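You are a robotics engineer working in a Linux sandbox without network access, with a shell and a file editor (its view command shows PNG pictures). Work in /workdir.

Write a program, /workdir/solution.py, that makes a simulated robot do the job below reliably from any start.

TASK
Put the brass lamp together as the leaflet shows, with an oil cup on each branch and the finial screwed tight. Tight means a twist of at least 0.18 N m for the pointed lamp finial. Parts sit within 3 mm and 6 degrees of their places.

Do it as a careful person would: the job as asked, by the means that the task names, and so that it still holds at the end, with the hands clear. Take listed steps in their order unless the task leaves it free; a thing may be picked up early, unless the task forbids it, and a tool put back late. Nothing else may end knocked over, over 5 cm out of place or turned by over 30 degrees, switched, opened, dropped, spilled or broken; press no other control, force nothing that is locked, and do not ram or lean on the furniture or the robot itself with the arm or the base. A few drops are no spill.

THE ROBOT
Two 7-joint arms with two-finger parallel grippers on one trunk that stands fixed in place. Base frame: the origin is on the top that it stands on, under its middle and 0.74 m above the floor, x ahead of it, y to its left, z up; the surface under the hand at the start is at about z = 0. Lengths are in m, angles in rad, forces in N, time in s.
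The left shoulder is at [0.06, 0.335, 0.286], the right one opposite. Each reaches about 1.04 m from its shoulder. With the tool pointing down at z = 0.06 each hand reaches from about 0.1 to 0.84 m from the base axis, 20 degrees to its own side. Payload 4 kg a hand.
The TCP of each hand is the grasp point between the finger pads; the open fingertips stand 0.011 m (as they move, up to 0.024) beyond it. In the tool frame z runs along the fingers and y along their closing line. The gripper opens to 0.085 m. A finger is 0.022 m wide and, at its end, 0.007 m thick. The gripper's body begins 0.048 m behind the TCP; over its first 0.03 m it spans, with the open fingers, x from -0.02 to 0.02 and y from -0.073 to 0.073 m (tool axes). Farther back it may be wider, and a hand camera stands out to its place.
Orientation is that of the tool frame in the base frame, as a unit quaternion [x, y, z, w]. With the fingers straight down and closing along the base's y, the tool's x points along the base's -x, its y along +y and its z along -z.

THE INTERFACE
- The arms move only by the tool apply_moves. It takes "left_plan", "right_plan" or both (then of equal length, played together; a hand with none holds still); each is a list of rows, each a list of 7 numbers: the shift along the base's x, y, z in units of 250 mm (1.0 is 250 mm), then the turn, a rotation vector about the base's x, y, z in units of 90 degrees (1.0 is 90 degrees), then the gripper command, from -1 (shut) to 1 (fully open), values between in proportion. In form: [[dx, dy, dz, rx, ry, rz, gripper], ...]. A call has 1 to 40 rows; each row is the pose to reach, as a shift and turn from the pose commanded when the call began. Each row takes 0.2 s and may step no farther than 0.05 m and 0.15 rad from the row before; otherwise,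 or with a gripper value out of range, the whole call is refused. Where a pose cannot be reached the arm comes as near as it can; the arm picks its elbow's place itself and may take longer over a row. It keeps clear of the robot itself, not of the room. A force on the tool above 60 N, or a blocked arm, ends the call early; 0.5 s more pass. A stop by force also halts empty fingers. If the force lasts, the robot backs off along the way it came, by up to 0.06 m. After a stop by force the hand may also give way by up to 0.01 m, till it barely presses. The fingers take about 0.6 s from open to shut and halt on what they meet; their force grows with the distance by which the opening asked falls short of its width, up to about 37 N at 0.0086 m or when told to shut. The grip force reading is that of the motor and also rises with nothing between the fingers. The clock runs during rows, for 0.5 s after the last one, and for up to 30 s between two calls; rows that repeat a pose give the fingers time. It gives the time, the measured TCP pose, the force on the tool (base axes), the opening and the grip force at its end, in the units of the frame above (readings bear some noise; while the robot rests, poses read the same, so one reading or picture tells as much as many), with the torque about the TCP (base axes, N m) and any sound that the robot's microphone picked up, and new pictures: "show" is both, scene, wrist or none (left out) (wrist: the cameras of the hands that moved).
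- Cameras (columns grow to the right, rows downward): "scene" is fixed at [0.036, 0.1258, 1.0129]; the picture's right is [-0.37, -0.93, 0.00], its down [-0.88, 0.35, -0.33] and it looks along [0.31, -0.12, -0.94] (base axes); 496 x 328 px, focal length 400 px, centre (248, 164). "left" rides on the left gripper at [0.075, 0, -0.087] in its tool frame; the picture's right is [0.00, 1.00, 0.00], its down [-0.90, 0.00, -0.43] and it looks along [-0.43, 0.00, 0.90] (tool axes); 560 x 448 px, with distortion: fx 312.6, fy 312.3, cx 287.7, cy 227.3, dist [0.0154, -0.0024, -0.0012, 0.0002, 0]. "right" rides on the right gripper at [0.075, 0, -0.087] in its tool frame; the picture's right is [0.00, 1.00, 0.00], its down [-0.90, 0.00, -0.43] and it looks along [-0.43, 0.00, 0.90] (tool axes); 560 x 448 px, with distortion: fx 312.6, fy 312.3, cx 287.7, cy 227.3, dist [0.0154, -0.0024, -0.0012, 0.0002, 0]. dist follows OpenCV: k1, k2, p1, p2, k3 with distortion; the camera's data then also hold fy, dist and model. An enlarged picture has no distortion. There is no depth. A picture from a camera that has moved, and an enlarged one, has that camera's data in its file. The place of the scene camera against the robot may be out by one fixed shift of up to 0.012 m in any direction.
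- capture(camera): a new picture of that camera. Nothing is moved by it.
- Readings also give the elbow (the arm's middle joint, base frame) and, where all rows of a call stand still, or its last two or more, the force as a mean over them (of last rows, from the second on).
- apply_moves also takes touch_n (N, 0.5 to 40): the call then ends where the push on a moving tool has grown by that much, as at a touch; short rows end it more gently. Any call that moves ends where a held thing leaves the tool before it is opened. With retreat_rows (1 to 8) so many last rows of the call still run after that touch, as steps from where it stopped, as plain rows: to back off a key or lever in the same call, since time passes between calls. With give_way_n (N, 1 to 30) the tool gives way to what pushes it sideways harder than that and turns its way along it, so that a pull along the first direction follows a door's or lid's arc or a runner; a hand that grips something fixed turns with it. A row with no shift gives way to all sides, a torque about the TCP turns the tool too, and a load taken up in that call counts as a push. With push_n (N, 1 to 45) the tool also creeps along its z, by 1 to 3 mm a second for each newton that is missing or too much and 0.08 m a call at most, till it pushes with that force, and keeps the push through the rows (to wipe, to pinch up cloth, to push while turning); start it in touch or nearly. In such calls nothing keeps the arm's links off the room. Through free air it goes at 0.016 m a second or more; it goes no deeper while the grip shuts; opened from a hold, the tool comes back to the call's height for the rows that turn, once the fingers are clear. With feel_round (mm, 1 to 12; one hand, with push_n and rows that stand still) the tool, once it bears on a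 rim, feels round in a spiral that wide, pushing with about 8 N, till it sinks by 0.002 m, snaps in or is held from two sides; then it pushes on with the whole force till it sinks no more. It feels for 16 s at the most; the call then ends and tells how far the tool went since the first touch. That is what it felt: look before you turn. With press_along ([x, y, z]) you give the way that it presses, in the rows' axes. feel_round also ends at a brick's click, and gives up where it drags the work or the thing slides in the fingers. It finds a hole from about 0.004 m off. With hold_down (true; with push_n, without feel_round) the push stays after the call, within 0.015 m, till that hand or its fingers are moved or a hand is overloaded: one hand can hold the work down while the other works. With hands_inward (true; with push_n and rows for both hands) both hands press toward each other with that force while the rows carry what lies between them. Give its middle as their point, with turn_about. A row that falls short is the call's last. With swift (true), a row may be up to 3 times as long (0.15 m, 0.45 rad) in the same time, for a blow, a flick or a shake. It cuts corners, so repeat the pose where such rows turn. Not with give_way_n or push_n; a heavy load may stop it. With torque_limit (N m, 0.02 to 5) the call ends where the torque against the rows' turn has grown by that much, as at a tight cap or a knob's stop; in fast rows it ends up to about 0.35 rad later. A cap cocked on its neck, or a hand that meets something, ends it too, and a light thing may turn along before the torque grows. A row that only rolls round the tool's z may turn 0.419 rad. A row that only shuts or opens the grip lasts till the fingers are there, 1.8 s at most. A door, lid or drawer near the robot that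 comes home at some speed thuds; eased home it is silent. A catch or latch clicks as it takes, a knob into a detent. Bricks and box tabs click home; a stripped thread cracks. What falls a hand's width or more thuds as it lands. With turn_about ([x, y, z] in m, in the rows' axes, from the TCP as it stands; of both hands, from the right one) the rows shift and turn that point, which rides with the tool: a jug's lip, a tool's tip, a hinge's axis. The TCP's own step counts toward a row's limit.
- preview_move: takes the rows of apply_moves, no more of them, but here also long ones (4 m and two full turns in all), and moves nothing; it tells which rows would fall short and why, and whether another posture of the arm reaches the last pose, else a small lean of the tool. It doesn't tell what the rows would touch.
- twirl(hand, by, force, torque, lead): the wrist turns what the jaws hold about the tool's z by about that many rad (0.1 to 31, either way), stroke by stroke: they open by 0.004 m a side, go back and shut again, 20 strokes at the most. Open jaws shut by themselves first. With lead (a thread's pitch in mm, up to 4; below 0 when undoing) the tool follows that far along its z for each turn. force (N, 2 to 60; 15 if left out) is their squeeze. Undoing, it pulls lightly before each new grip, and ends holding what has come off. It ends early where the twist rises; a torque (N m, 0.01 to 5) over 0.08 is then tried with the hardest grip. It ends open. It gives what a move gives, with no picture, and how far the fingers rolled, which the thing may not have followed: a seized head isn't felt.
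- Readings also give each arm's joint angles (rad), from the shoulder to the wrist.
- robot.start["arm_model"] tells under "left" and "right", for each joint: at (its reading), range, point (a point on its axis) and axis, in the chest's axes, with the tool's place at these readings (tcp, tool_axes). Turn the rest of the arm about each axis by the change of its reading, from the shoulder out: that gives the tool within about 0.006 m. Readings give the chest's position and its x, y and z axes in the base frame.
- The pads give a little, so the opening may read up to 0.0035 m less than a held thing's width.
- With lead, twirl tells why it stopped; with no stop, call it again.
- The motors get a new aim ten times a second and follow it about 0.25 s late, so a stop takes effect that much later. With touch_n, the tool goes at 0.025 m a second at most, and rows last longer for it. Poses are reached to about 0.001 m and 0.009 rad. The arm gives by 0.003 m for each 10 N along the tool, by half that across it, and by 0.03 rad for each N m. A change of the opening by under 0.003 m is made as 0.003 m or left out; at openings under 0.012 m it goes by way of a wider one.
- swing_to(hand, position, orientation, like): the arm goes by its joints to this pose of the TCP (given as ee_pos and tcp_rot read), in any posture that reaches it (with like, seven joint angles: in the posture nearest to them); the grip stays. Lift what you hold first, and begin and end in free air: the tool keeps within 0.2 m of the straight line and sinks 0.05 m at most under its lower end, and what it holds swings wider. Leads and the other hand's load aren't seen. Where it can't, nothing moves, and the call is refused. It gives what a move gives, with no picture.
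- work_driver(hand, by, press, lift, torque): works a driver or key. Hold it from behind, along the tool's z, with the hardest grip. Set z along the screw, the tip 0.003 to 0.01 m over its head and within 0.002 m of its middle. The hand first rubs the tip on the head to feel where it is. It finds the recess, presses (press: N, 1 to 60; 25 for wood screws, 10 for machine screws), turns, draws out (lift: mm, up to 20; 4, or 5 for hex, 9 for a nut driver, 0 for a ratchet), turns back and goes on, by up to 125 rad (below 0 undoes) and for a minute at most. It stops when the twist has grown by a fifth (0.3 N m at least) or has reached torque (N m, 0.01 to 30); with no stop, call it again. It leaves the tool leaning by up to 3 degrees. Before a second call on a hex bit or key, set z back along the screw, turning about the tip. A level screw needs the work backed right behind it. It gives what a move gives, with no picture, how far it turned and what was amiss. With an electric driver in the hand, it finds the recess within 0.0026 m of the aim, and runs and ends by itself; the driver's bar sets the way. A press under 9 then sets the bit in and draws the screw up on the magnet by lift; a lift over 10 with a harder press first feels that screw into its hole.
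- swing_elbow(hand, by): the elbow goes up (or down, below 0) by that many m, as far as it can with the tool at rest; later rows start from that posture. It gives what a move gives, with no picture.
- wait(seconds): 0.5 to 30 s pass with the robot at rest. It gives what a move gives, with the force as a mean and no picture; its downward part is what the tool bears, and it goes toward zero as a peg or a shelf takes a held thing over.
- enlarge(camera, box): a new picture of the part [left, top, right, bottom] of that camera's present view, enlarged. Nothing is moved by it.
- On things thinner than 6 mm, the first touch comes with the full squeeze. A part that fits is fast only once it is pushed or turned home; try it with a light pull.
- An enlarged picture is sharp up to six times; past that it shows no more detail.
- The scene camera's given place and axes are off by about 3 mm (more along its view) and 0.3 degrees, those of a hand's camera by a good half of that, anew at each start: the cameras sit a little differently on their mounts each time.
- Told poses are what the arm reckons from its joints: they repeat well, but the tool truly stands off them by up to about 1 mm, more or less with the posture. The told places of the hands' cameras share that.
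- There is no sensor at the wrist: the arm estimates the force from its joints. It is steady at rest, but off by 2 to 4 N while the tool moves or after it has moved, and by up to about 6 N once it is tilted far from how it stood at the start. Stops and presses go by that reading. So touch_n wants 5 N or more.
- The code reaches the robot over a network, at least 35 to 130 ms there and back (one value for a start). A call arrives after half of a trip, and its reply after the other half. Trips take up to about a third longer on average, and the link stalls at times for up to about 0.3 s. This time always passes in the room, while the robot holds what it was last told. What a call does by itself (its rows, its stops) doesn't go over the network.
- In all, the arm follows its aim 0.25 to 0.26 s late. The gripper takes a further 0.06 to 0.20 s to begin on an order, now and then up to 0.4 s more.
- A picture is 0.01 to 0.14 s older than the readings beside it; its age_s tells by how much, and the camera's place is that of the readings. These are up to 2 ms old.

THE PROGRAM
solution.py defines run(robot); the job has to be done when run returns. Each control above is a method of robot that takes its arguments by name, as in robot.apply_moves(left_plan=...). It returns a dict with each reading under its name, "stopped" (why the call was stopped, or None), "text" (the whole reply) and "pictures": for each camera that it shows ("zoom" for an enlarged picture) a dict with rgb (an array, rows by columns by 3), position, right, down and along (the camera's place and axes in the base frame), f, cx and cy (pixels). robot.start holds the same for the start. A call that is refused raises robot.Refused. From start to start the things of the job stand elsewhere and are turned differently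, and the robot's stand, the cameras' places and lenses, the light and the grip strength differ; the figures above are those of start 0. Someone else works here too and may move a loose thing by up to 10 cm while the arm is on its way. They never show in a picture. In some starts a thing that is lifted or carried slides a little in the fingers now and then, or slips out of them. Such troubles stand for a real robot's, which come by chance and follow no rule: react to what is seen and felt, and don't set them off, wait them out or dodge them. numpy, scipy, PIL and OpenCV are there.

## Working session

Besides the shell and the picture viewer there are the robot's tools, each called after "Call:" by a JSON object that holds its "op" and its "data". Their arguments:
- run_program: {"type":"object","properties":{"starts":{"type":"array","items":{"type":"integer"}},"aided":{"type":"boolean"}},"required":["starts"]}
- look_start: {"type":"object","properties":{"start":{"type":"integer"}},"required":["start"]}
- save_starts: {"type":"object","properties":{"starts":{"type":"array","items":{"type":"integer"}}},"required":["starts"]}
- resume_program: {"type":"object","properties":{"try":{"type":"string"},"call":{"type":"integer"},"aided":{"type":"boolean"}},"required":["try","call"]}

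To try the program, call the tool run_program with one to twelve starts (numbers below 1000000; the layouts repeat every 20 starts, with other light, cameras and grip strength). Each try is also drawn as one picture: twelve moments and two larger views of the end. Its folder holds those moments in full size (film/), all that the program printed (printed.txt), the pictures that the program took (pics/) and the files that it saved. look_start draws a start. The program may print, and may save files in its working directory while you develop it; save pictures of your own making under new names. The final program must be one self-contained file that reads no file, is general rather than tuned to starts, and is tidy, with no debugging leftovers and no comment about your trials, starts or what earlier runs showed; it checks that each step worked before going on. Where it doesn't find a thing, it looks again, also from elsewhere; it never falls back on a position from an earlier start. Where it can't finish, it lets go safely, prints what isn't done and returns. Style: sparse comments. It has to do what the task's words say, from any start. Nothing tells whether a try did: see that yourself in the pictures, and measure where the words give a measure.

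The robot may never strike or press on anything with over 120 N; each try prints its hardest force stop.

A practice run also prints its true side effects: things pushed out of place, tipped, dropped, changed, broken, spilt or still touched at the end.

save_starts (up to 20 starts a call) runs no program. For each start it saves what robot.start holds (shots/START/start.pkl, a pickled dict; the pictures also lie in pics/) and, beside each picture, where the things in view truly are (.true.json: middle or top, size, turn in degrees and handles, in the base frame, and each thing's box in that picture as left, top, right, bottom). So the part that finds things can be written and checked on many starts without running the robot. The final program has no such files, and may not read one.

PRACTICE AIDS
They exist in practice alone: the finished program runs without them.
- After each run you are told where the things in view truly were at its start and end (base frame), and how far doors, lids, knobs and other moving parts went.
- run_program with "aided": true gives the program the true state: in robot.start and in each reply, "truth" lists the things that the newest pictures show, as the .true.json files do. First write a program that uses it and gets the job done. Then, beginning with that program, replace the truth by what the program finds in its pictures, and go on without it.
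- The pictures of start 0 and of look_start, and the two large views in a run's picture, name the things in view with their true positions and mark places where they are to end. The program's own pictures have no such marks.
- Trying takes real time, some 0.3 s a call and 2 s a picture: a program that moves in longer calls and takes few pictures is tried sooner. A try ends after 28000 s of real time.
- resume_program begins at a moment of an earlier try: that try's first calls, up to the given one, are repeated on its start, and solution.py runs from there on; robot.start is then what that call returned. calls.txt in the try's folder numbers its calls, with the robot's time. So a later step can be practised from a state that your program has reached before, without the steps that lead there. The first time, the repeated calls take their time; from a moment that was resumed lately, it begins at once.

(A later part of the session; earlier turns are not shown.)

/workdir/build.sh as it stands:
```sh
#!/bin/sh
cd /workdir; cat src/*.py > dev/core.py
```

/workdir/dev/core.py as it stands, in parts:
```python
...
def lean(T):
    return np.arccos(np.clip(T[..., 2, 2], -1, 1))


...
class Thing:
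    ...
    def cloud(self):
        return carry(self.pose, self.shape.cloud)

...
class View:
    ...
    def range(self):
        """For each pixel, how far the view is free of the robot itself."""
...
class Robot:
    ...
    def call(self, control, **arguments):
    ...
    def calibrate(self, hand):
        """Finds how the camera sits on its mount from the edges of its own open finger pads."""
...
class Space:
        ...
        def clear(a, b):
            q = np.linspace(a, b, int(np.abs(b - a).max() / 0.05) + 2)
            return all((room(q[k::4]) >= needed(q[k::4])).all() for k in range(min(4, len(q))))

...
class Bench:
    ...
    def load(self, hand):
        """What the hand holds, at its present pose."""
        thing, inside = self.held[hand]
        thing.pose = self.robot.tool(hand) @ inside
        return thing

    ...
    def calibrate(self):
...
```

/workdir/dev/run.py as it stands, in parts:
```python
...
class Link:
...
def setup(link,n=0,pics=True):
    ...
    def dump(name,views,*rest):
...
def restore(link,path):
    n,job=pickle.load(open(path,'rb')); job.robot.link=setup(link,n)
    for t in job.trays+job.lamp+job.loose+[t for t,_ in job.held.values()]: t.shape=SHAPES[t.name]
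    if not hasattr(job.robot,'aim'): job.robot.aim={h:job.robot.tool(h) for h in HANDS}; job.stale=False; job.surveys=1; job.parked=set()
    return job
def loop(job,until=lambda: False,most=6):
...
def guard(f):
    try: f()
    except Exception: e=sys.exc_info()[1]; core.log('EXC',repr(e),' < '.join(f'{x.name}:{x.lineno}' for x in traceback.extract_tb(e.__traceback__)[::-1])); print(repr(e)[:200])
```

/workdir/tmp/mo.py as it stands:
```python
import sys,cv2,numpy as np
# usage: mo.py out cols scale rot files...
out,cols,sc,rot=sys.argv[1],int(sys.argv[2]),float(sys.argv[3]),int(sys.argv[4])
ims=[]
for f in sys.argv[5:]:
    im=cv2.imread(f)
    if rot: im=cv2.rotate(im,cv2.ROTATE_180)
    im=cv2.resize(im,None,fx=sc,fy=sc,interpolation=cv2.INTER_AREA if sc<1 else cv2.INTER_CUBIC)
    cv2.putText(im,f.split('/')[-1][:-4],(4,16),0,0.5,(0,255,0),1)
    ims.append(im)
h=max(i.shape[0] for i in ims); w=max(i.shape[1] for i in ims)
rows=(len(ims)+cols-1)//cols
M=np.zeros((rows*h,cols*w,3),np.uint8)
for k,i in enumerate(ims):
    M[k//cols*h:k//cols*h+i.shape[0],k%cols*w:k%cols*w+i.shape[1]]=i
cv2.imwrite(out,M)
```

```bash
cd /workdir; ./build.sh; ls runs/013_start0 | head -40; tail -3 runs/013_start0/calls.txt
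```

```text
calls.txt
d
film
film.png
log.txt
pics
printed.txt
solution.py
state_1037.pkl
state_1050.pkl
state_1078.pkl
state_1092.pkl
state_1120.pkl
state_1135.pkl
state_1178.pkl
state_1205.pkl
state_1296.pkl
state_1366.pkl
state_258.pkl
state_289.pkl
state_309.pkl
state_337.pkl
state_355.pkl
state_399.pkl
state_412.pkl
state_434.pkl
state_469.pkl
state_585.pkl
state_599.pkl
state_627.pkl
state_645.pkl
state_667.pkl
state_697.pkl
state_712.pkl
state_740.pkl
state_755.pkl
state_856.pkl
state_872.pkl
state_899.pkl
state_912.pkl
1371 1780.8 s enlarge
1372 1782.0 s apply_moves
1373 1782.1 s enlarge
```

Call:
{"op": "resume_program", "data": {"try": "013_start0", "call": 1296}}

```text
start 0: the program ran to its end; ended at 1685 s after 7 calls; force stops 0; side effects: lp cup4 on the floor; picture: runs/014_start0/film.png
truly, at the start (base frame, m): lamp foot middle [0.292, 0.084, 0.097], turned 23.0 degrees; thick lamp stem middle [0.234, -0.11, 0.032], turned 169.0 degrees; five-slot lamp hub middle [0.146, -0.201, 0.01], turned 13.0 degrees; slim lamp stem middle [0.346, -0.261, 0.029], turned 150.0 degrees; wide oil bowl middle [0.248, -0.312, 0.014], turned -90.0 degrees; lamp branch middle [0.258, 0.422, 0.021], turned 177.0 degrees; small oil cup middle [0.354, -0.179, 0.018], turned 85.0 degrees; lamp branch middle [0.404, 0.369, 0.026], turned 6.0 degrees; small oil cup middle [0.283, -0.196, 0.018], turned 101.0 degrees; lamp branch middle [0.293, 0.329, 0.013], turned 76.0 degrees; small oil cup middle [0.333, -0.332, 0.018], turned -90.0 degrees; lamp branch middle [0.208, 0.293, 0.019], turned 8.0 degrees; small oil cup middle [0.391, -0.059, 0.014], turned 98.0 degrees; lamp branch middle [0.409, 0.269, 0.014], turned 143.0 degrees; small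 oil cup middle [0.418, -0.302, 0.018], turned -90.0 degrees; pointed lamp finial middle [0.441, -0.215, 0.019], turned -106.0 degrees
truly, at the end (base frame, m): lamp foot middle [0.292, 0.084, 0.097], turned 23.0 degrees; thick lamp stem middle [0.292, 0.084, 0.064], turned -160.0 degrees; five-slot lamp hub middle [0.292, 0.085, 0.102], turned 3.0 degrees; wide oil bowl middle [0.248, -0.312, 0.014], turned -98.0 degrees; lamp branch middle [0.345, 0.189, 0.017], turned -177.0 degrees; lamp branch middle [0.346, 0.071, 0.113], turned -15.0 degrees; small oil cup middle [0.21, 0.086, 0.014], turned 102.0 degrees; lamp branch middle [0.293, 0.331, 0.013], turned 76.0 degrees; small oil cup middle [0.33, 0.156, 0.014], turned 77.0 degrees; lamp branch middle [0.257, 0.128, 0.113], turned 129.0 degrees; small oil cup middle [0.375, 0.064, 0.136], turned 111.0 degrees; lamp branch middle [0.439, 0.108, 0.009], turned 34.0 degrees; pointed lamp finial middle [0.439, -0.215, 0.019], turned -148.0 degrees; brass parts tray middle [0.333, -0.222, 0.007], turned -90.0 degrees
Setback('the bowl is not where it was')
```

View /workdir/runs/014_start0/film.png

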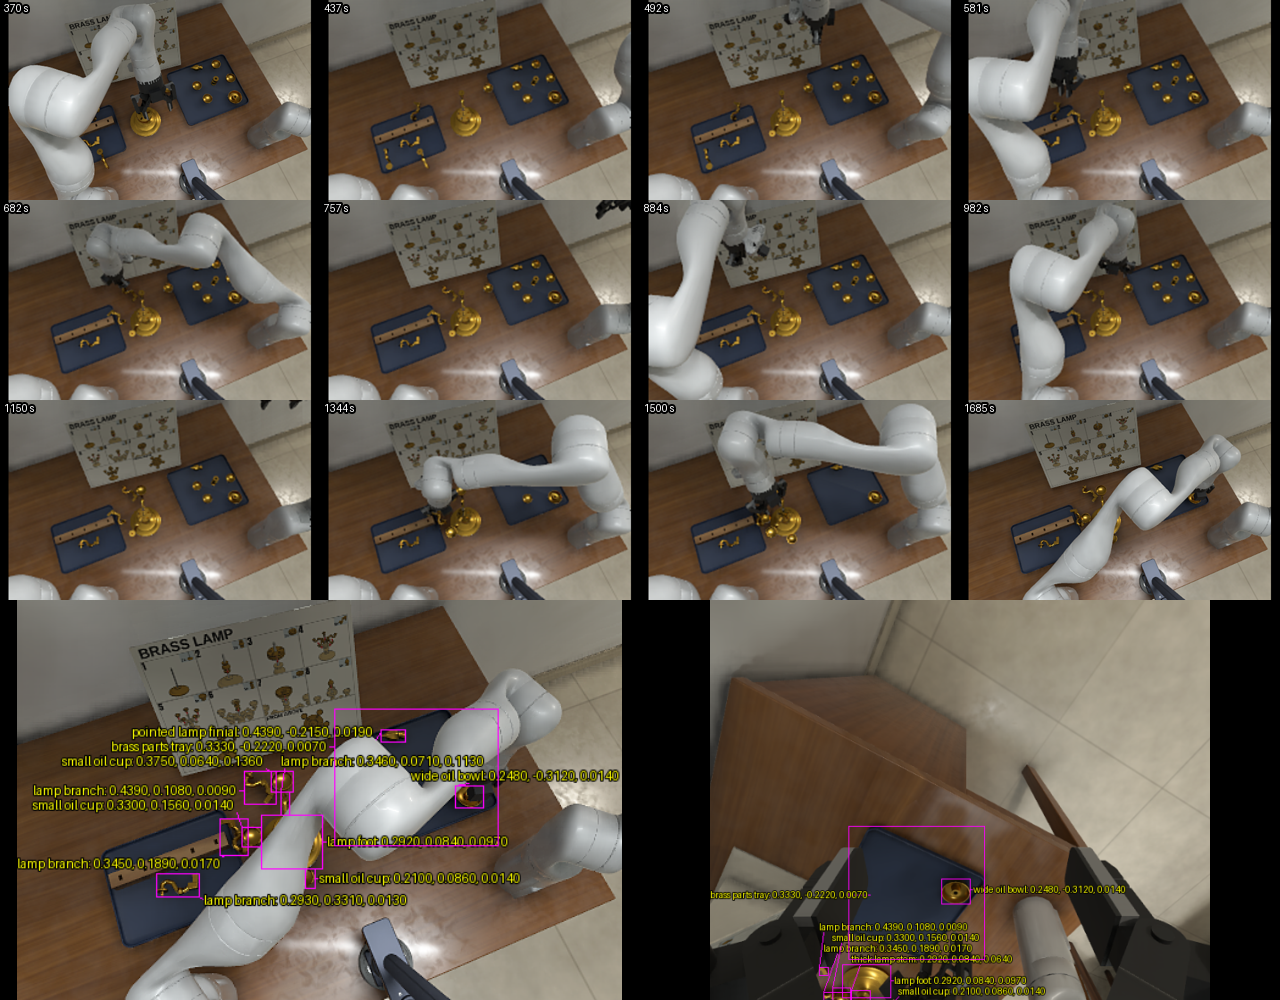

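```bash
cd /workdir; cat runs/014_start0/log.txt | cut -c1-220; cat runs/014_start0/printed.txt | tail; head -3 runs/014_start0/calls.txt; wc -l runs/014_start0/calls.txt; sed -n '1294,1297p' runs/013_start0/calls.txt;  sed -n '1294,1297p' runs/014_start0/calls.txt
```

```text
[1296 0s 2r] option relay left 3.928
[1296 0s 2r] pick bowl left 1.428 0.0725 (0.0585 0.8 False) False 1.388 [ 0.239 -0.25   0.016] 178.6 [ 1.22  0.77  0.    1.23 -0.01  1.16 -0.96]
[1303 1685s 7r] refit bowl 0.05097 -0.04131 [-1.35 -2.51 -0.02  2.48 -0.55 -0.4 ]
[1303 1685s 7r] SETBACK the bowl is not where it was refit:1441 < close_in:1480 < fetch:1505 < advance:1676 < loop:55
[1303 1685s 7r] EXC Setback('the bowl is not where it was') refit:1441 < close_in:1480 < fetch:1505 < advance:1676 < loop:55 < <lambda>:7 < guard:61
Setback('the bowl is not where it was')
1 1.0 s apply_moves
2 2.0 s apply_moves
3 2.1 s enlarge
1303 runs/014_start0/calls.txt
1294 1671.0 s swing_to
1295 1672.0 s apply_moves
1296 1672.1 s enlarge
1297 1676.3 s apply_moves
1294 1672.7 s swing_to
1295 1673.7 s apply_moves
1296 1673.8 s enlarge
1297 1677.3 s apply_moves
```

```bash
cd /workdir
cat > solution.py <<'EOF'
import sys; sys.path.insert(0,'/workdir/dev')
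from run import *
def run(link):
    core.ORDER[:]=["thick stem","hub","slim stem","bowl","finial"]
    job=Job(setup(link))
    job.calibrate()
    def done():
        return any(job.load(h).name=='finial' and 0.17<job.load(h).pose[2,3]<0.2 and np.linalg.norm((job.load(h).pose-job.lamp[0].pose)[:2,3])<0.01 for h in job.held)
    guard(lambda: loop(job,done,4))
    print(job.robot.link.n)
EOF
```

```text
(no output)
```

Call:
{"op": "run_program", "data": {"starts": [2,1]}}

```text
start 2: the program ran to its end; ended at 383 s after 336 calls; force stops 0; side effects: lp finial is still touched; picture: runs/015_start2/film.png
truly, at the start (base frame, m): lamp foot middle [0.309, 0.081, 0.097], turned -98.0 degrees; thick lamp stem middle [0.272, -0.201, 0.032], turned -61.0 degrees; five-slot lamp hub middle [0.198, -0.162, 0.014], turned -90.0 degrees; slim lamp stem middle [0.055, -0.13, 0.025], turned 94.0 degrees; wide oil bowl middle [0.198, -0.262, 0.014], turned -90.0 degrees; lamp branch middle [0.346, 0.471, 0.021], turned -65.0 degrees; small oil cup middle [0.283, -0.103, 0.018], turned -113.0 degrees; lamp branch middle [0.164, 0.472, 0.017], turned -98.0 degrees; small oil cup middle [0.055, -0.206, 0.014], turned -82.0 degrees; lamp branch middle [0.315, 0.353, 0.027], turned -6.0 degrees; small oil cup middle [0.283, -0.282, 0.018], turned -90.0 degrees; lamp branch middle [0.179, 0.324, 0.021], turned 84.0 degrees; small oil cup middle [0.392, -0.15, 0.018], turned -147.0 degrees; lamp branch middle [0.395, 0.238, 0.009], turned 100.0 degrees; small oil cup middle [0.343, -0.239, 0.018], turned 9.0 degrees; pointed lamp finial middle [0.368, -0.072, 0.031], turned -90.0 degrees
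truly, at the end (base frame, m): lamp foot middle [0.309, 0.081, 0.097], turned -98.0 degrees; five-slot lamp hub middle [0.309, 0.081, 0.102], turned -112.0 degrees; wide oil bowl middle [0.309, 0.082, 0.172], turned -31.0 degrees; lamp branch middle [0.346, 0.471, 0.021], turned -65.0 degrees; small oil cup middle [0.283, -0.103, 0.018], turned -114.0 degrees; small oil cup middle [0.055, -0.206, 0.014], turned -82.0 degrees; lamp branch middle [0.315, 0.353, 0.027], turned -6.0 degrees; small oil cup middle [0.283, -0.282, 0.018], turned -90.0 degrees; lamp branch middle [0.179, 0.324, 0.021], turned 84.0 degrees; small oil cup middle [0.392, -0.15, 0.018], turned -147.0 degrees; lamp branch middle [0.395, 0.238, 0.009], turned 100.0 degrees; small oil cup middle [0.343, -0.239, 0.018], turned 9.0 degrees; pointed lamp finial middle [0.309, 0.081, 0.215], turned -66.0 degrees; lamp leaflet middle [0.555, 0.121, 0.133], turned -85.0 degrees; brass parts tray middle [0.283, -0.172, 0.007], turned -90.0 degrees; branch tray middle [0.269, 0.379, 0.017], turned -93.0 degrees
336

start 1: the program ran to its end; ended at 458 s after 407 calls; force stops 0; side effects: lp finial is still touched; picture: runs/015_start1/film.png
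truly, at the start (base frame, m): lamp foot middle [0.368, -0.052, 0.097], turned 77.0 degrees; thick lamp stem middle [0.274, -0.242, 0.032], turned -15.0 degrees; five-slot lamp hub middle [0.248, -0.312, 0.014], turned -90.0 degrees; slim lamp stem middle [0.125, -0.235, 0.025], turned 21.0 degrees; lamp branch middle [0.27, 0.358, 0.018], turned 93.0 degrees; small oil cup middle [0.148, -0.326, 0.014], turned 140.0 degrees; lamp branch middle [0.21, 0.239, 0.019], turned 35.0 degrees; small oil cup middle [0.35, -0.331, 0.018], turned -32.0 degrees; lamp branch middle [0.333, 0.358, 0.016], turned -132.0 degrees; small oil cup middle [0.333, -0.432, 0.018], turned -90.0 degrees; lamp branch middle [0.289, 0.123, 0.021], turned -144.0 degrees; small oil cup middle [0.418, -0.312, 0.018], turned -90.0 degrees; lamp branch middle [0.39, 0.258, 0.021], turned 86.0 degrees; small oil cup middle [0.438, -0.238, 0.018], turned -138.0 degrees; pointed lamp finial middle [0.242, -0.161, 0.014], turned 121.0 degrees; lamp leaflet middle [0.611, -0.086, 0.133], turned -93.0 degrees
truly, at the end (base frame, m): lamp foot middle [0.368, -0.052, 0.097], turned 77.0 degrees; thick lamp stem middle [0.368, -0.052, 0.064], turned 3.0 degrees; five-slot lamp hub middle [0.368, -0.053, 0.102], turned -96.0 degrees; wide oil bowl middle [0.368, -0.052, 0.172], turned -3.0 degrees; lamp branch middle [0.27, 0.358, 0.018], turned 93.0 degrees; small oil cup middle [0.148, -0.326, 0.014], turned 140.0 degrees; lamp branch middle [0.21, 0.239, 0.019], turned 35.0 degrees; small oil cup middle [0.35, -0.331, 0.018], turned -32.0 degrees; lamp branch middle [0.333, 0.358, 0.016], turned -132.0 degrees; small oil cup middle [0.333, -0.432, 0.018], turned -90.0 degrees; lamp branch middle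 [0.289, 0.123, 0.021], turned -144.0 degrees; small oil cup middle [0.418, -0.312, 0.018], turned -90.0 degrees; lamp branch middle [0.39, 0.258, 0.021], turned 86.0 degrees; small oil cup middle [0.438, -0.238, 0.018], turned -138.0 degrees; pointed lamp finial middle [0.368, -0.052, 0.215], turned 177.0 degrees; lamp leaflet middle [0.611, -0.086, 0.133], turned -93.0 degrees
407
```

```bash
cd /workdir; grep -v STATE runs/015_start1/log.txt | cut -c1-190 | tail -75; tail -12 runs/015_start1/trace.txt | cut -c1-220; ls runs/015_start1/*.pkl runs/015_start2/*.pkl
```

```text
[261 303s 224r] locate slim stem 0.8382 [ 0.785  0.638 -0.281 -0.316  0.171  0.386]
[261 303s 224r] placed slim stem 0.8382 [-0.021  0.564  0.091] 0.3208
[261 303s 226r] option direct left 0.9188
[261 303s 226r] option direct right 0.4856
[261 303s 226r] pick bowl right 0.4856 0.0732 (0.0592 0 True) False 30.14 [ 0.238 -0.403  0.014] 0.1441 [-0.31  0.51 -0.    1.95 -0.1   1.2  -0.13]
[271 320s 234r] refit bowl 0.6952 0.8961 [ 0.025 -0.13   0.356 -0.021 -0.077  0.23 ]
[276 327s 237r] in [ 0.203  0.373  0.241 -0.176 -0.051  0.092] [0.3 1.9 1.3]
[277 329s 238r] grip 0.0588 0.0592 29.6 [0.  1.6 1.6]
[281 331s 241r] feel bowl 0.0588 0.6585 [ 10.78  -6.77   0.59 -21.85 -37.91   1.57]
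[281 331s 241r] place bowl right 0.8383 0.0728 74.03 [ 0.09  0.67 -0.    2.   -1.08  1.5  -0.44]
[290 340s 249r] lamp 0.5483 [-0.967 -0.382  0.467 -0.184  0.021  0.036]
[290 340s 249r] locate foot 0.6008 [-0.152  0.576 -0.078 -0.018  0.01  -0.068]
[293 342s 252r] feel bowl 0.0588 0.6538 [-0.73  0.86 -0.14 -1.89 -1.25 -1.67]
[296 344s 254r] feel bowl 0.0588 0.6689 [ 0.14 -0.06 -0.06  0.1   0.06 -1.85]
[297 344s 255r] locate foot 0.6175 [-0.313  0.93   0.013 -0.036  0.013 -0.489]
[299 347s 257r] STOP apply_moves stopped in row 1 (right hand): the force on the tool changed by as much as was asked; the commanded pose now lies on the row's line, as far along as the tool
[299 347s 257r] down 35.72 [-0.15  0.24 -2.28] [ 2.4  1.8 -1.3]
[300 348s 257r] STOP apply_moves stopped in row 1 (right hand): the force on the tool changed by as much as was asked; the commanded pose now lies on the row's line, as far along as the tool
[300 348s 257r] down 35.02 [ 0.4 -0.9 -0.7] [ 2.8  0.8 -1.3]
[301 349s 258r] STOP apply_moves stopped in row 1 (right hand): the force on the tool changed by as much as was asked; the commanded pose now lies on the row's line, as far along as the tool
[301 349s 258r] down 34.82 [-0.1  0.  -0.2] [ 1.8  1.6 -0.8]
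[302 349s 259r] feel bowl 0.0588 0.7185 [-1.09  0.05  0.4   1.66  1.14  0.85]
[302 349s 259r] held at [-0.52 -0.35 33.66  1.77  1.12  0.6 ]
[304 350s 261r] feel bowl 0.0588 0.7339 [-0.126  0.118 -0.011 -0.173 -0.2   -0.053]
[306 351s 262r] feel bowl 0.0588 0.7227 [-0.18   0.157  0.084 -0.182 -0.047  0.326]
[307 351s 263r] locate foot 0.6119 [-0.727  0.381  0.425 -0.031  0.017 -0.068]
[312 357s 266r] STOP apply_moves stopped in row 1 (right hand): the force on the tool changed by as much as was asked; the commanded pose now lies on the row's line, as far along as the tool
[312 357s 266r] down 32.65 [ 0.39 -0.26 -5.35] [ 4.2  1.2 -3.6]
[313 358s 267r] STOP apply_moves stopped in row 1 (right hand): the force on the tool changed by as much as was asked; the commanded pose now lies on the row's line, as far along as the tool
[313 358s 267r] down 31.45 [-0.2  0.1 -1.2] [ 4.   3.2 -2.2]
[314 359s 267r] STOP apply_moves stopped in row 1 (right hand): the force on the tool changed by as much as was asked; the commanded pose now lies on the row's line, as far along as the tool
[314 359s 267r] down 31.25 [-0.8  0.1 -0.2] [ 2.2  3.4 -4.1]
[315 360s 269r] STOP apply_moves stopped in row 1 (right hand): the force on the tool changed by as much as was asked; the commanded pose now lies on the row's line, as far along as the tool
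[315 360s 269r] down 18.85 [  0.7   0.5 -12.4] [ 3.4  5.8 -1.4]
[317 360s 271r] feel bowl 0.0588 0.7866 [-1.39  0.25  4.59  9.75 20.48 -1.13]
[317 360s 271r] held at [-1.06  0.94 21.71 10.   20.43 -1.03]
[319 362s 272r] feel bowl 0.0588 0.8297 [ 0.126 -0.06   0.046  0.138  0.05   0.261]
[320 363s 273r] SETBACK the bowl has slid in the fingers place:1601 < deliver:1658 < advance:1672 < loop:55
[320 363s 273r] place bowl right 0.5604 0.0728 51.69 [ 0.31  0.61 -0.    1.61 -0.6   1.63 -0.6 ]
[329 370s 279r] lamp 0.7888 [0.196 0.043 0.199 0.003 0.007 0.002]
[329 370s 279r] locate foot 0.8257 [-0.309  0.147 -0.159  0.011  0.015  0.003]
[331 372s 281r] feel bowl 0.0588 0.7799 [ 0.337 -0.142  0.034 -0.033 -0.039 -0.03 ]
[333 373s 282r] feel bowl 0.0588 0.7631 [0.19 0.56 0.17 1.55 0.55 0.11]
[334 373s 282r] locate foot 0.821 [-0.362  0.234 -0.047  0.009  0.014  0.022]
[339 379s 286r] down 1.555 [ -0.11   0.02 -36.44] [0.6 1.9 2.4]
[340 379s 287r] feel bowl 0.0588 0.8413 [ 0.921 -0.395  0.228 -0.19  -0.876 -0.22 ]
[340 379s 287r] held at [ 0.67  -0.067  0.196 -0.19  -0.373 -0.189]
[349 386s 293r] lamp 0.6472 [-0.146 -0.155 -0.068 -0.088 -0.     0.587]
[349 386s 293r] locate bowl 0.6659 [-0.562  0.269  0.1   -0.016 -0.058 -0.26 ]
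[349 386s 293r] placed bowl 0.6659 [-0.411  0.181  0.169] 0.09184
[349 386s 296r] option relay left 4.336
[349 386s 297r] option relay right 4.248
[349 386s 297r] pick finial right 1.748 0.035 (0.021 0.3 False) False 15.36 [ 0.243 -0.161  0.017] 98.27 [ 0.91  0.44 -0.    1.88  0.1   1.08 -1.2 ]
[356 398s 303r] refit finial 0.6584 0.7341 [ 0.617 -0.505 -0.509 -0.146  0.265 -0.973]
[359 403s 306r] in [-0.24  -0.226  0.129  0.074 -0.214 -0.336] [ 1.2 -1.   0.9]
[360 404s 306r] grip 0.0207 0.021 29.7 [-0.1  0.3  0. ]
[364 407s 311r] feel finial 0.0207 0.5774 [ 1.83  0.63  1.56 -0.39  0.16  0.01]
[364 407s 312r] relay right 0.1871 0.1166 [ 0.326 -0.332  0.137] [-0.47   0.814 -0.342] [-0.57  -0.715 -0.404] [-0.7   0.98 -0.24  1.73 -0.37  1.55 -1.41] [ 0.56  0.83  0.    1.39 -1.17  1.4
[369 416s 320r] feel finial 0.0207 0.6093 [-0.401 -0.08  -0.38   0.06  -0.28   0.87 ]
[376 426s 327r] refit finial 0.5977 0.812 [ 1.55  0.05 -1.24  0.23 -0.24  2.25]
[378 430s 330r] in [ 0.336  0.636  0.147  0.083  0.123 -0.096] [-4.6 -2.7  3.9]
[379 431s 331r] grip 0.0286 0.0285 29.8 [-4.5 -2.6  4. ]
[384 438s 335r] feel finial 0.0286 0.6989 [-0.3  -0.09  1.13 -1.21 -0.49 -2.68]
[384 438s 336r] place finial left 0.23 0.0426 1.216 [ 0.92  0.34 -0.    1.57  0.01  1.24  0.59]
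[393 447s 343r] lamp 0.629 [ 0.188 -0.071 -0.297 -0.081 -0.146 -0.346]
[393 447s 344r] locate foot 0.802 [ 0.508 -0.203  0.156  0.017  0.01  -0.013]
[396 449s 346r] feel finial 0.0286 0.6331 [ 0.15 -0.61  0.86  0.18  0.03 -3.22]
[399 451s 348r] feel finial 0.0286 0.6344 [-0.014 -0.254  0.6    0.445  0.274  0.017]
[400 451s 349r] locate foot 0.8133 [ 0.216 -0.142  0.168  0.022  0.064 -0.023]
[405 457s 352r] STOP apply_moves stopped in row 2 (left hand): the force on the tool changed by as much as was asked; the commanded pose now lies on the row's line, as far along as the tool 
[405 457s 352r] down 7.085 [  0.4   -0.17 -10.92] [-2.8  0.6  1.8]
[406 458s 353r] STOP apply_moves stopped in row 2 (left hand): the force on the tool changed by as much as was asked; the commanded pose now lies on the row's line, as far along as the tool 
[406 458s 353r] down 7.085 [0. 0. 0.] [-2.8  0.5  1.9]
[407 458s 354r] feel finial 0.0286 0.7221 [ 0.022 -0.237  0.41  -0.236  0.032  0.065]
[407 458s 354r] held at [ 0.42 -0.04  5.88 -0.43 -0.22 -0.  ]
397 apply_moves left 1.6s [ 0.368 -0.053  0.244] [ 0.88  0.5  -0.03  1.41  0.02  1.26  0.56] F [ 0.  -1.  -0.2] gap 0.0286 {}
      miss [ 0.058  0.357 -0.082  0.069 -0.11   0.094]
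401 apply_moves left 2.0s [ 0.368 -0.053  0.24 ] [ 0.88  0.49 -0.03  1.43  0.02  1.23  0.56] F [-2.3 -0.5  0.8] gap 0.0286 {}
      miss [ 0.406  0.249 -0.672  0.031 -0.217  0.067]
402 apply_moves left 0.9s [ 0.369 -0.051  0.239] [ 0.87  0.49 -0.03  1.43  0.02  1.23  0.56] F [-2.7  0.4  0.2] gap 0.0286 {}
      miss [-0.796 -0.685 -0.063  0.031 -0.217  0.067]
403 apply_moves left 1.0s [ 0.368 -0.053  0.239] [ 0.88  0.5  -0.03  1.43  0.02  1.23  0.56] F [-2.   0.2 -0.1] gap 0.0286 {}
      miss [ 0.734  0.081  0.224  0.031 -0.217  0.067]
404 apply_moves left 1.0s [ 0.368 -0.051  0.239] [ 0.87  0.49 -0.03  1.44  0.02  1.22  0.56] F [-3.  -0.2 -0.4] gap 0.0286 {}
      miss [-0.878  0.111  0.239  0.167  0.274  0.067]
405 apply_moves left 1.5s [ 0.369 -0.052  0.228] [ 0.87  0.5  -0.03  1.46  0.02  1.19  0.56] F [-2.8  0.6  1.8] gap 0.0286 {'touch_n': 8}
406 apply_moves left 1.1s [ 0.369 -0.052  0.228] [ 0.87  0.5  -0.04  1.46  0.02  1.19  0.56] F [-2.8  0.5  1.9] gap 0.0286 {'touch_n': 8}
runs/015_start1/state_132.pkl
runs/015_start1/state_149.pkl
runs/015_start1/state_177.pkl
runs/015_start1/state_193.pkl
runs/015_start1/state_218.pkl
runs/015_start1/state_236.pkl
runs/015_start1/state_261.pkl
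runs/015_start1/state_281.pkl
runs/015_start1/state_349.pkl
runs/015_start1/state_364.pkl
runs/015_start1/state_384.pkl
runs/015_start1/state_407.pkl
runs/015_start1/survey132.pkl
runs/015_start2/state_131.pkl
runs/015_start2/state_149.pkl
runs/015_start2/state_175.pkl
runs/015_start2/state_188.pkl
runs/015_start2/state_214.pkl
runs/015_start2/state_234.pkl
runs/015_start2/state_262.pkl
runs/015_start2/state_275.pkl
runs/015_start2/state_303.pkl
runs/015_start2/state_317.pkl
runs/015_start2/state_336.pkl
runs/015_start2/survey131.pkl
```

```bash
cd /workdir; stat -c '%n %y' runs/015_start*/d/0[01]*refit.jpg runs/015_start*/log.txt runs/014_start0/log.txt | cut -c1-80; python tmp/mo.py tmp/a.png 2 0.6 0 runs/015_start1/d/0271_refit.jpg runs/015_start1/d/0281_feel.jpg runs/015_start1/d/0317_feel.jpg runs/015_start1/d/0407_feel.jpg runs/015_start1/d/0364_feel.jpg runs/015_start1/d/0376_refit.jpg; grep -n 'feel\|SETB\|pick\|place ' runs/015_start2/log.txt | cut -c1-170
```

```text
runs/015_start1/d/0141_refit.jpg 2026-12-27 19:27:06.174683012 +0000
runs/015_start1/d/0184_refit.jpg 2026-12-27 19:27:41.942350755 +0000
runs/015_start2/d/0140_refit.jpg 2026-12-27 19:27:18.209713162 +0000
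runs/015_start2/d/0182_refit.jpg 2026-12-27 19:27:50.417998288 +0000
runs/015_start1/log.txt 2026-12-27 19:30:52.794890404 +0000
runs/015_start2/log.txt 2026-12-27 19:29:49.231779400 +0000
runs/014_start0/log.txt 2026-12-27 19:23:20.001703115 +0000
23:[131 132s 127r] pick thick stem right 0.6322 0.046 (0.032 0 True) False 40.01 [ 0.272 -0.201  0.032] 0.01822 [-0.04  0.55 -0.    1.84 -0.46  1.33 -0.5 ]
27:[149 186s 146r] feel thick stem 0.0316 0.8633 [-0.051  0.031 -0.03   0.209 -0.084 -0.325]
29:[149 186s 146r] place thick stem right 0.3977 0.0456 39.82 [ 0.7   0.47 -0.    1.55 -0.65  1.44 -1.04]
32:[159 194s 153r] feel thick stem 0.0316 0.8136 [-0.068  0.101 -0.133 -0.089 -0.183 -0.153]
33:[161 195s 155r] feel thick stem 0.0316 0.8072 [ 0.008 -0.025  0.025  0.036  0.02  -0.532]
36:[166 204s 161r] feel thick stem 0.0316 0.6972 [ 0.271 -0.206  0.018 -0.183 -0.208  0.841]
44:[175 212s 167r] pick hub right 0.4842 0.072 (0.058 0 True) False 30.06 [ 0.198 -0.162  0.014] 0.0706 [ 0.62  0.53 -0.    1.91 -0.27  1.18 -0.35]
48:[188 230s 177r] feel hub 0.0572 0.8248 [ 0.049 -0.085  0.113 -0.127  0.061 -0.156]
50:[188 230s 177r] place hub right 0.2901 0.0712 30.01 [ 0.79  0.51 -0.    1.51 -0.46  1.42 -0.93]
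53:[199 240s 185r] feel hub 0.0572 0.8369 [-0.001  0.007  0.015  0.014  0.007 -0.025]
54:[201 241s 186r] feel hub 0.0572 0.8296 [ 0.006  0.007 -0.005  0.003 -0.015 -0.034]
57:[205 247s 192r] feel hub 0.0572 0.6952 [-0.027 -0.016 -0.012 -0.05   0.     0.111]
64:[214 255s 199r] pick slim stem left 0.5566 0.038 (0.024 0 True) False 20.1 [ 0.054 -0.131  0.025] 0.1021 [ 0.98  0.49 -0.4   1.77 -0.19  1.   -1.23]
68:[234 286s 214r] feel slim stem 0.0227 0.8351 [-0.106 -0.124  0.167  0.121  0.185  0.871]
70:[234 286s 214r] place slim stem left 0.1788 0.0367 19.81 [ 0.68  0.28  0.    1.65 -0.33  1.35 -1.07]
73:[244 293s 221r] feel slim stem 0.0227 0.7779 [ 0.038 -0.004 -0.002 -0.026 -0.011  0.324]
74:[246 294s 223r] feel slim stem 0.0227 0.7777 [ 0.036  0.002  0.05   0.032  0.009 -0.238]
77:[253 303s 229r] feel slim stem 0.0227 0.7686 [ 0.01   0.072  0.039  0.103 -0.043 -0.132]
84:[262 310s 236r] pick bowl left 0.3619 0.0732 (0.0592 0 True) False 0.2928 [ 0.197 -0.262  0.013] 0.2928 [ 1.14  0.8  -0.27  1.18  0.2   1.19 -0.61]
88:[275 328s 246r] feel bowl 0.0588 0.6383 [ 0.048  0.279  0.157  0.039 -0.176 -0.246]
90:[275 328s 246r] place bowl left 0.1938 0.0728 0.3266 [ 0.97  0.2  -0.    1.81 -0.    1.12 -1.21]
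93:[286 336s 255r] feel bowl 0.0588 0.6028 [-0.095  0.061 -0.093 -0.039  0.171 -0.052]
94:[289 338s 258r] feel bowl 0.0588 0.5977 [ 0.023  0.006 -0.002 -0.003  0.028 -0.12 ]
97:[294 343s 263r] feel bowl 0.0588 0.5773 [ 0.127 -0.132  0.204 -0.157 -0.19   0.155]
104:[303 350s 269r] pick finial left 0.2352 0.0425 (0.0285 0 True) False 0.1261 [ 0.367 -0.072  0.03 ] 0.1261 [ 0.84  0.55  0.    1.6   0.    0.99 -0.52]
108:[317 368s 278r] feel finial 0.0289 0.7465 [ 0.56 -0.14  1.23 -0.07  0.03 -1.25]
110:[317 368s 278r] place finial left 0.1717 0.0429 0.08585 [ 0.98  0.16 -0.    1.83  0.    1.15 -0.98]
113:[327 375s 285r] feel finial 0.0289 0.6887 [ 0.366 -0.067  0.539  0.155  0.384 -0.601]
114:[329 376s 286r] feel finial 0.0289 0.693 [ 0.147 -0.051  0.564  0.094  0.519 -0.735]
120:[336 382s 291r] feel finial 0.0289 0.7103 [-0.411  0.224 -0.193  0.434  0.721 -0.893]
```

View /workdir/tmp/a.png

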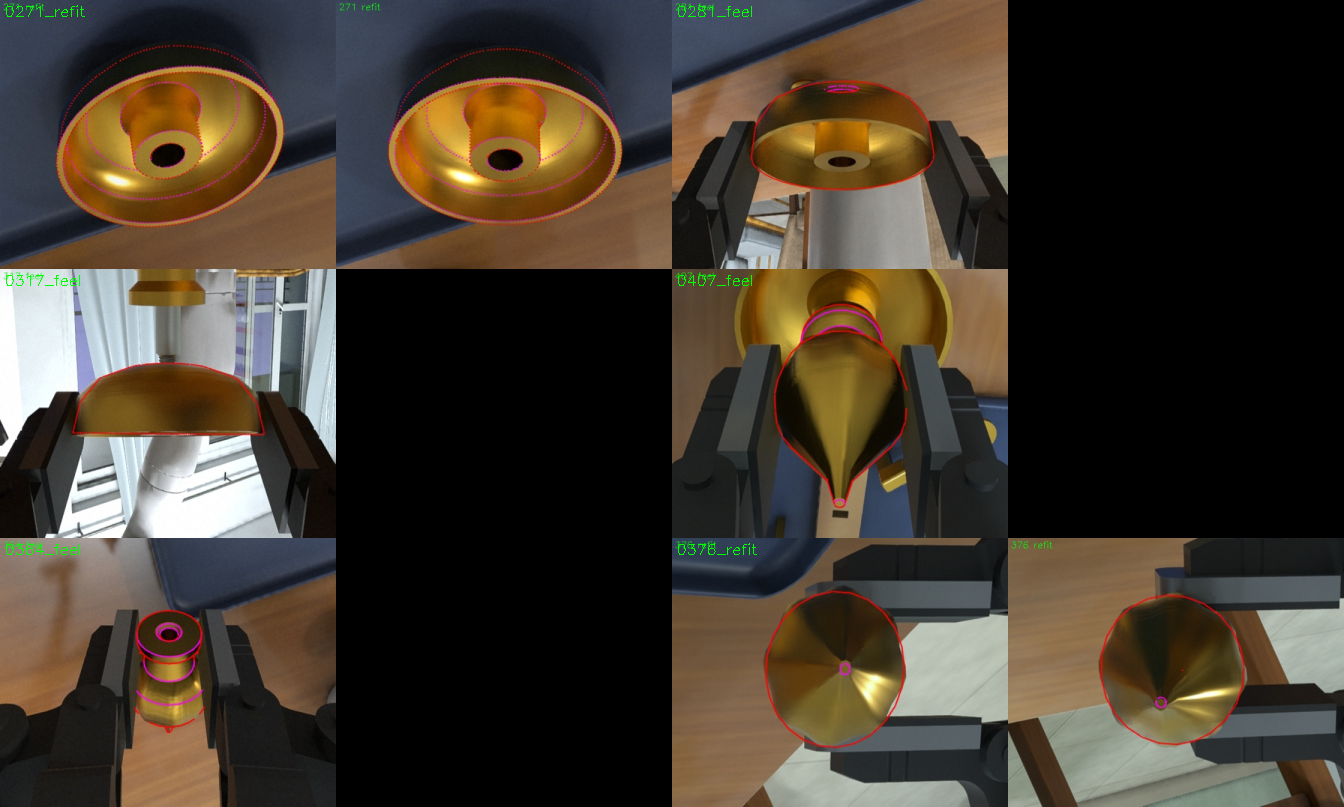

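```bash
cd /workdir; cat > solution.py <<'EOF'
import sys; sys.path.insert(0,'/workdir/dev')
from run import *
def run(link):
    job=restore(link,'/workdir/runs/015_start2/state_336.pkl'); r=job.robot; h=next(iter(job.held))
    f=job.load(h); core.log('inside',job.held[h][1][:3,3]*1e3, lean(f.pose)/DEG)
    def look():
        v=[job.look(h,np.vstack([t.cloud() for t in job.lamp+[f]]),at=f),job.look(h,f.cloud(),0.015,at=f)]
        core.dump('x',v,[(t.shape,t.pose) for t in job.lamp[:1]+[f]])
    look()
    for k in range(4):
        st=r.call('twirl',hand=h,by=12.5,lead=1,torque=0.25)
        core.log('twirl',r.reading['text'], list(r.reading))
        job.held.clear()
        look()
        if st: break
EOF
```

```text
(no output)
```

Call:
{"op": "resume_program", "data": {"try": "015_start2", "call": 336}}

```text
start 2: the program ran to its end; ended at 569 s after 14 calls; force stops 0; side effects: none; picture: runs/016_start2/film.png
truly, at the start (base frame, m): lamp foot middle [0.309, 0.081, 0.097], turned -98.0 degrees; thick lamp stem middle [0.272, -0.201, 0.032], turned -61.0 degrees; five-slot lamp hub middle [0.198, -0.162, 0.014], turned -90.0 degrees; slim lamp stem middle [0.055, -0.13, 0.025], turned 94.0 degrees; wide oil bowl middle [0.198, -0.262, 0.014], turned -90.0 degrees; lamp branch middle [0.346, 0.471, 0.021], turned -65.0 degrees; small oil cup middle [0.283, -0.103, 0.018], turned -113.0 degrees; lamp branch middle [0.164, 0.472, 0.017], turned -98.0 degrees; small oil cup middle [0.055, -0.206, 0.014], turned -82.0 degrees; lamp branch middle [0.315, 0.353, 0.027], turned -6.0 degrees; small oil cup middle [0.283, -0.282, 0.018], turned -90.0 degrees; lamp branch middle [0.179, 0.324, 0.021], turned 84.0 degrees;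 small oil cup middle [0.392, -0.15, 0.018], turned -147.0 degrees; lamp branch middle [0.395, 0.238, 0.009], turned 100.0 degrees; small oil cup middle [0.343, -0.239, 0.018], turned 9.0 degrees; pointed lamp finial middle [0.368, -0.072, 0.031], turned -90.0 degrees
truly, at the end (base frame, m): lamp foot middle [0.309, 0.081, 0.097], turned -98.0 degrees; five-slot lamp hub middle [0.309, 0.081, 0.102], turned -112.0 degrees; wide oil bowl middle [0.308, 0.082, 0.172], turned -31.0 degrees; lamp branch middle [0.346, 0.471, 0.021], turned -65.0 degrees; small oil cup middle [0.283, -0.103, 0.018], turned -114.0 degrees; lamp branch middle [0.164, 0.472, 0.017], turned -98.0 degrees; small oil cup middle [0.055, -0.206, 0.014], turned -82.0 degrees; lamp branch middle [0.315, 0.353, 0.027], turned -6.0 degrees; small oil cup middle [0.283, -0.282, 0.018], turned -90.0 degrees; lamp branch middle [0.179, 0.324, 0.021], turned 84.0 degrees; small oil cup middle [0.392, -0.15, 0.018], turned -147.0 degrees; lamp branch middle [0.395, 0.238, 0.009], turned 100.0 degrees; small oil cup middle [0.343, -0.239, 0.018], turned 9.0 degrees; pointed lamp finial middle [0.309, 0.081, 0.209], turned -89.0 degrees; lamp leaflet middle [0.555, 0.121, 0.133], turned -85.0 degrees; brass parts tray middle [0.283, -0.172, 0.007], turned -90.0 degrees
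```

```bash
cd /workdir; cat runs/016_start2/log.txt | cut -c1-700; cat runs/016_start2/trace.txt | cut -c1-200; ls runs/016_start2/d; python tmp/mo.py tmp/a.png 2 0.6 0 runs/016_start2/d/*.jpg
```

```text
[336 0s 0r] inside [ 0.67 -0.13 37.89] 0.6788
[339 433s 31r] twirl clock: 433.0
left_ee_pos: [0.3085, 0.082, 0.224]
left_tcp_rot: [-0.049, 0.999, -0.007, 0.01]
left_ft_force: [1.8, -1.0, 0.4]
left_mean force: [1.66, -0.85, 0.13]
left_wrist_torque: [0.21, 0.3, -0.06]
left_finger_gap: 0.0424
left_grip_force: 0.1
left_joint angles: [0.23, 0.248, -0.674, 1.927, 0.19, 1.005, 2.054]
left_elbow: [0.1581, 0.3139, 0.695]
right_ee_pos: [0.4012, -0.6201, 0.3806]
right_tcp_rot: [-0.502, 0.865, 0.001, 0.0]
right_ft_force: [-2.9, -0.4, -0.6]
right_mean force: [-2.93, -0.45, -0.58]
right_wrist_torque: [0.14, -0.41, 0.09]
right_finger_gap: 0.072
right_grip_force: 0.0
right_joint angles: [-0.679, 0.323, 0.044, 1.232, -0.014, 1.588, -1.372]
right_elbow: [0.161, -0.4179, 0.685]
chest position: [-0.0, -0.0002, 0.286]
chest axes: [[1.0, 0.0, 0.0], [0.0, 1.0, 0.0], [0.0, 0.0, 1.0]]
fingers rolled: 12.497
strokes: 5 ['stopped', 'text', 'clock', 'left_ee_pos', 'left_tcp_rot', 'left_ft_force', 'left_mean force', 'left_wrist_torque', 'left_finger_gap', 'left_grip_force', 'left_joint angles', 'left_elbow', 'right_ee_pos', 'right_tcp_rot', 'right_ft_force', 'right_mean force', 'right_wrist_torque', 'right_finger_gap', 'right_grip_force', 'right_joint angles', 'right_elbow', 'chest position', 'chest axes', 'fingers rolled', 'strokes', 'pictures']
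[342 494s 75r] twirl clock: 493.7
left_ee_pos: [0.308, 0.0818, 0.2228]
left_tcp_rot: [-0.081, 0.997, -0.011, 0.008]
left_ft_force: [0.9, -0.8, 0.4]
left_mean force: [0.67, -0.4, -0.02]
left_wrist_torque: [0.25, 0.14, -0.09]
left_finger_gap: 0.0424
left_grip_force: 0.0
left_joint angles: [-0.091, 0.389, -1.145, 1.925, 0.414, 1.056, 1.752]
left_elbow: [0.2129, 0.3532, 0.6769]
right_ee_pos: [0.4012, -0.6201, 0.3806]
right_tcp_rot: [-0.502, 0.865, 0.001, 0.0]
right_ft_force: [-2.9, -0.4, -0.5]
right_mean force: [-2.97, -0.47, -0.39]
right_wrist_torque: [0.14, -0.42, 0.07]
right_finger_gap: 0.072
right_grip_force: 0.0
right_joint angles: [-0.677, 0.323, 0.045, 1.232, -0.014, 1.588, -1.372]
right_elbow: [0.161, -0.4179, 0.685]
chest position: [-0.0, -0.0002, 0.286]
chest axes: [[1.0, 0.0, 0.0], [0.0, 1.0, 0.0], [0.0, 0.0, 1.0]]
fingers rolled: 12.497
strokes: 6 ['stopped', 'text', 'clock', 'left_ee_pos', 'left_tcp_rot', 'left_ft_force', 'left_mean force', 'left_wrist_torque', 'left_finger_gap', 'left_grip_force', 'left_joint angles', 'left_elbow', 'right_ee_pos', 'right_tcp_rot', 'right_ft_force', 'right_mean force', 'right_wrist_torque', 'right_finger_gap', 'right_grip_force', 'right_joint angles', 'right_elbow', 'chest position', 'chest axes', 'fingers rolled', 'strokes', 'pictures']
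[345 554s 122r] twirl clock: 553.8
left_ee_pos: [0.309, 0.0823, 0.2218]
left_tcp_rot: [-0.107, 0.994, -0.012, 0.007]
left_ft_force: [0.5, -1.6, -1.2]
left_mean force: [0.13, -1.69, -1.32]
left_wrist_torque: [0.37, 0.14, 0.04]
left_finger_gap: 0.0424
left_grip_force: 0.1
left_joint angles: [-0.161, 0.485, -1.306, 1.925, 0.531, 1.108, 1.574]
left_elbow: [0.2469, 0.3699, 0.6609]
right_ee_pos: [0.4012, -0.6201, 0.3806]
right_tcp_rot: [-0.502, 0.865, 0.001, 0.0]
right_ft_force: [-3.0, -0.6, -0.4]
right_mean force: [-2.9, -0.5, -0.25]
right_wrist_torque: [0.13, -0.41, 0.06]
right_finger_gap: 0.072
right_grip_force: 0.0
right_joint angles: [-0.677, 0.323, 0.047, 1.232, -0.014, 1.588, -1.37]
right_elbow: [0.161, -0.4179, 0.685]
chest position: [-0.0, -0.0002, 0.286]
chest axes: [[1.0, 0.0, 0.0], [0.0, 1.0, 0.0], [0.0, 0.0, 1.0]]
fingers rolled: 12.497
strokes: 6 ['stopped', 'text', 'clock', 'left_ee_pos', 'left_tcp_rot', 'left_ft_force', 'left_mean force', 'left_wrist_torque', 'left_finger_gap', 'left_grip_force', 'left_joint angles', 'left_elbow', 'right_ee_pos', 'right_tcp_rot', 'right_ft_force', 'right_mean force', 'right_wrist_torque', 'right_finger_gap', 'right_grip_force', 'right_joint angles', 'right_elbow', 'chest position', 'chest axes', 'fingers rolled', 'strokes', 'pictures']
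[348 568s 135r] STOP twirl the twist at the wrist rose to the torque asked for
[348 568s 135r] twirl clock: 568.5
left_ee_pos: [0.309, 0.0827, 0.2214]
left_tcp_rot: [-0.286, 0.958, -0.015, 0.007]
left_ft_force: [0.8, -1.6, 0.7]
left_mean force: [0.83, -1.33, 0.69]
left_wrist_torque: [0.37, 0.23, -0.05]
left_finger_gap: 0.0424
left_grip_force: 0.2
left_joint angles: [-0.115, 0.41, -1.189, 1.932, 0.447, 1.059, 1.302]
left_elbow: [0.2199, 0.358, 0.674]
right_ee_pos: [0.4012, -0.6201, 0.3806]
right_tcp_rot: [-0.502, 0.865, 0.001, 0.0]
right_ft_force: [-3.1, -0.4, -0.3]
right_mean force: [-2.95, -0.5, -0.3]
right_wrist_torque: [0.1, -0.44, 0.05]
right_finger_gap: 0.072
right_grip_force: 0.1
right_joint angles: [-0.677, 0.323, 0.047, 1.232, -0.014, 1.588, -1.37]
right_elbow: [0.161, -0.4179, 0.685]
chest position: [-0.0, -0.0002, 0.286]
chest axes: [[1.0, 0.0, 0.0], [0.0, 1.0, 0.0], [0.0, 0.0, 1.0]]
fingers rolled: 0.471
strokes: 2
stopped: the twist at the wrist rose to the torque asked for ['stopped', 'text', 'clock', 'left_ee_pos', 'left_tcp_rot', 'left_ft_force', 'left_mean force', 'left_wrist_torque', 'left_finger_gap', 'left_grip_force', 'left_joint angles', 'left_elbow', 'right_ee_pos', 'right_tcp_rot', 'right_ft_force', 'right_mean force', 'right_wrist_torque', 'right_finger_gap', 'right_grip_force', 'right_joint angles', 'right_elbow', 'chest position', 'chest axes', 'fingers rolled', 'strokes', 'pictures']
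339 twirl left 433.0s [0.308 0.082 0.224] [ 0.23  0.25 -0.67  1.93  0.19  1.    2.05] F [ 1.8 -1.   0.4] gap 0.0424 {'hand': 'left', 'by': 12.5, 'lead': 1, 'torque': 0.25}
342 twirl left 60.7s [0.308 0.082 0.223] [-0.09  0.39 -1.15  1.93  0.41  1.06  1.75] F [ 0.9 -0.8  0.4] gap 0.0424 {'hand': 'left', 'by': 12.5, 'lead': 1, 'torque': 0.25}
345 twirl left 60.1s [0.309 0.082 0.222] [-0.16  0.48 -1.31  1.93  0.53  1.11  1.57] F [ 0.5 -1.6 -1.2] gap 0.0424 {'hand': 'left', 'by': 12.5, 'lead': 1, 'torque': 0.25}
348 twirl left 14.7s [0.309 0.083 0.221] [-0.12  0.41 -1.19  1.93  0.45  1.06  1.3 ] F [ 0.8 -1.6  0.7] gap 0.0424 {'hand': 'left', 'by': 12.5, 'lead': 1, 'torque': 0.25}
0338_x.jpg
0341_x.jpg
0344_x.jpg
0347_x.jpg
0350_x.jpg
```

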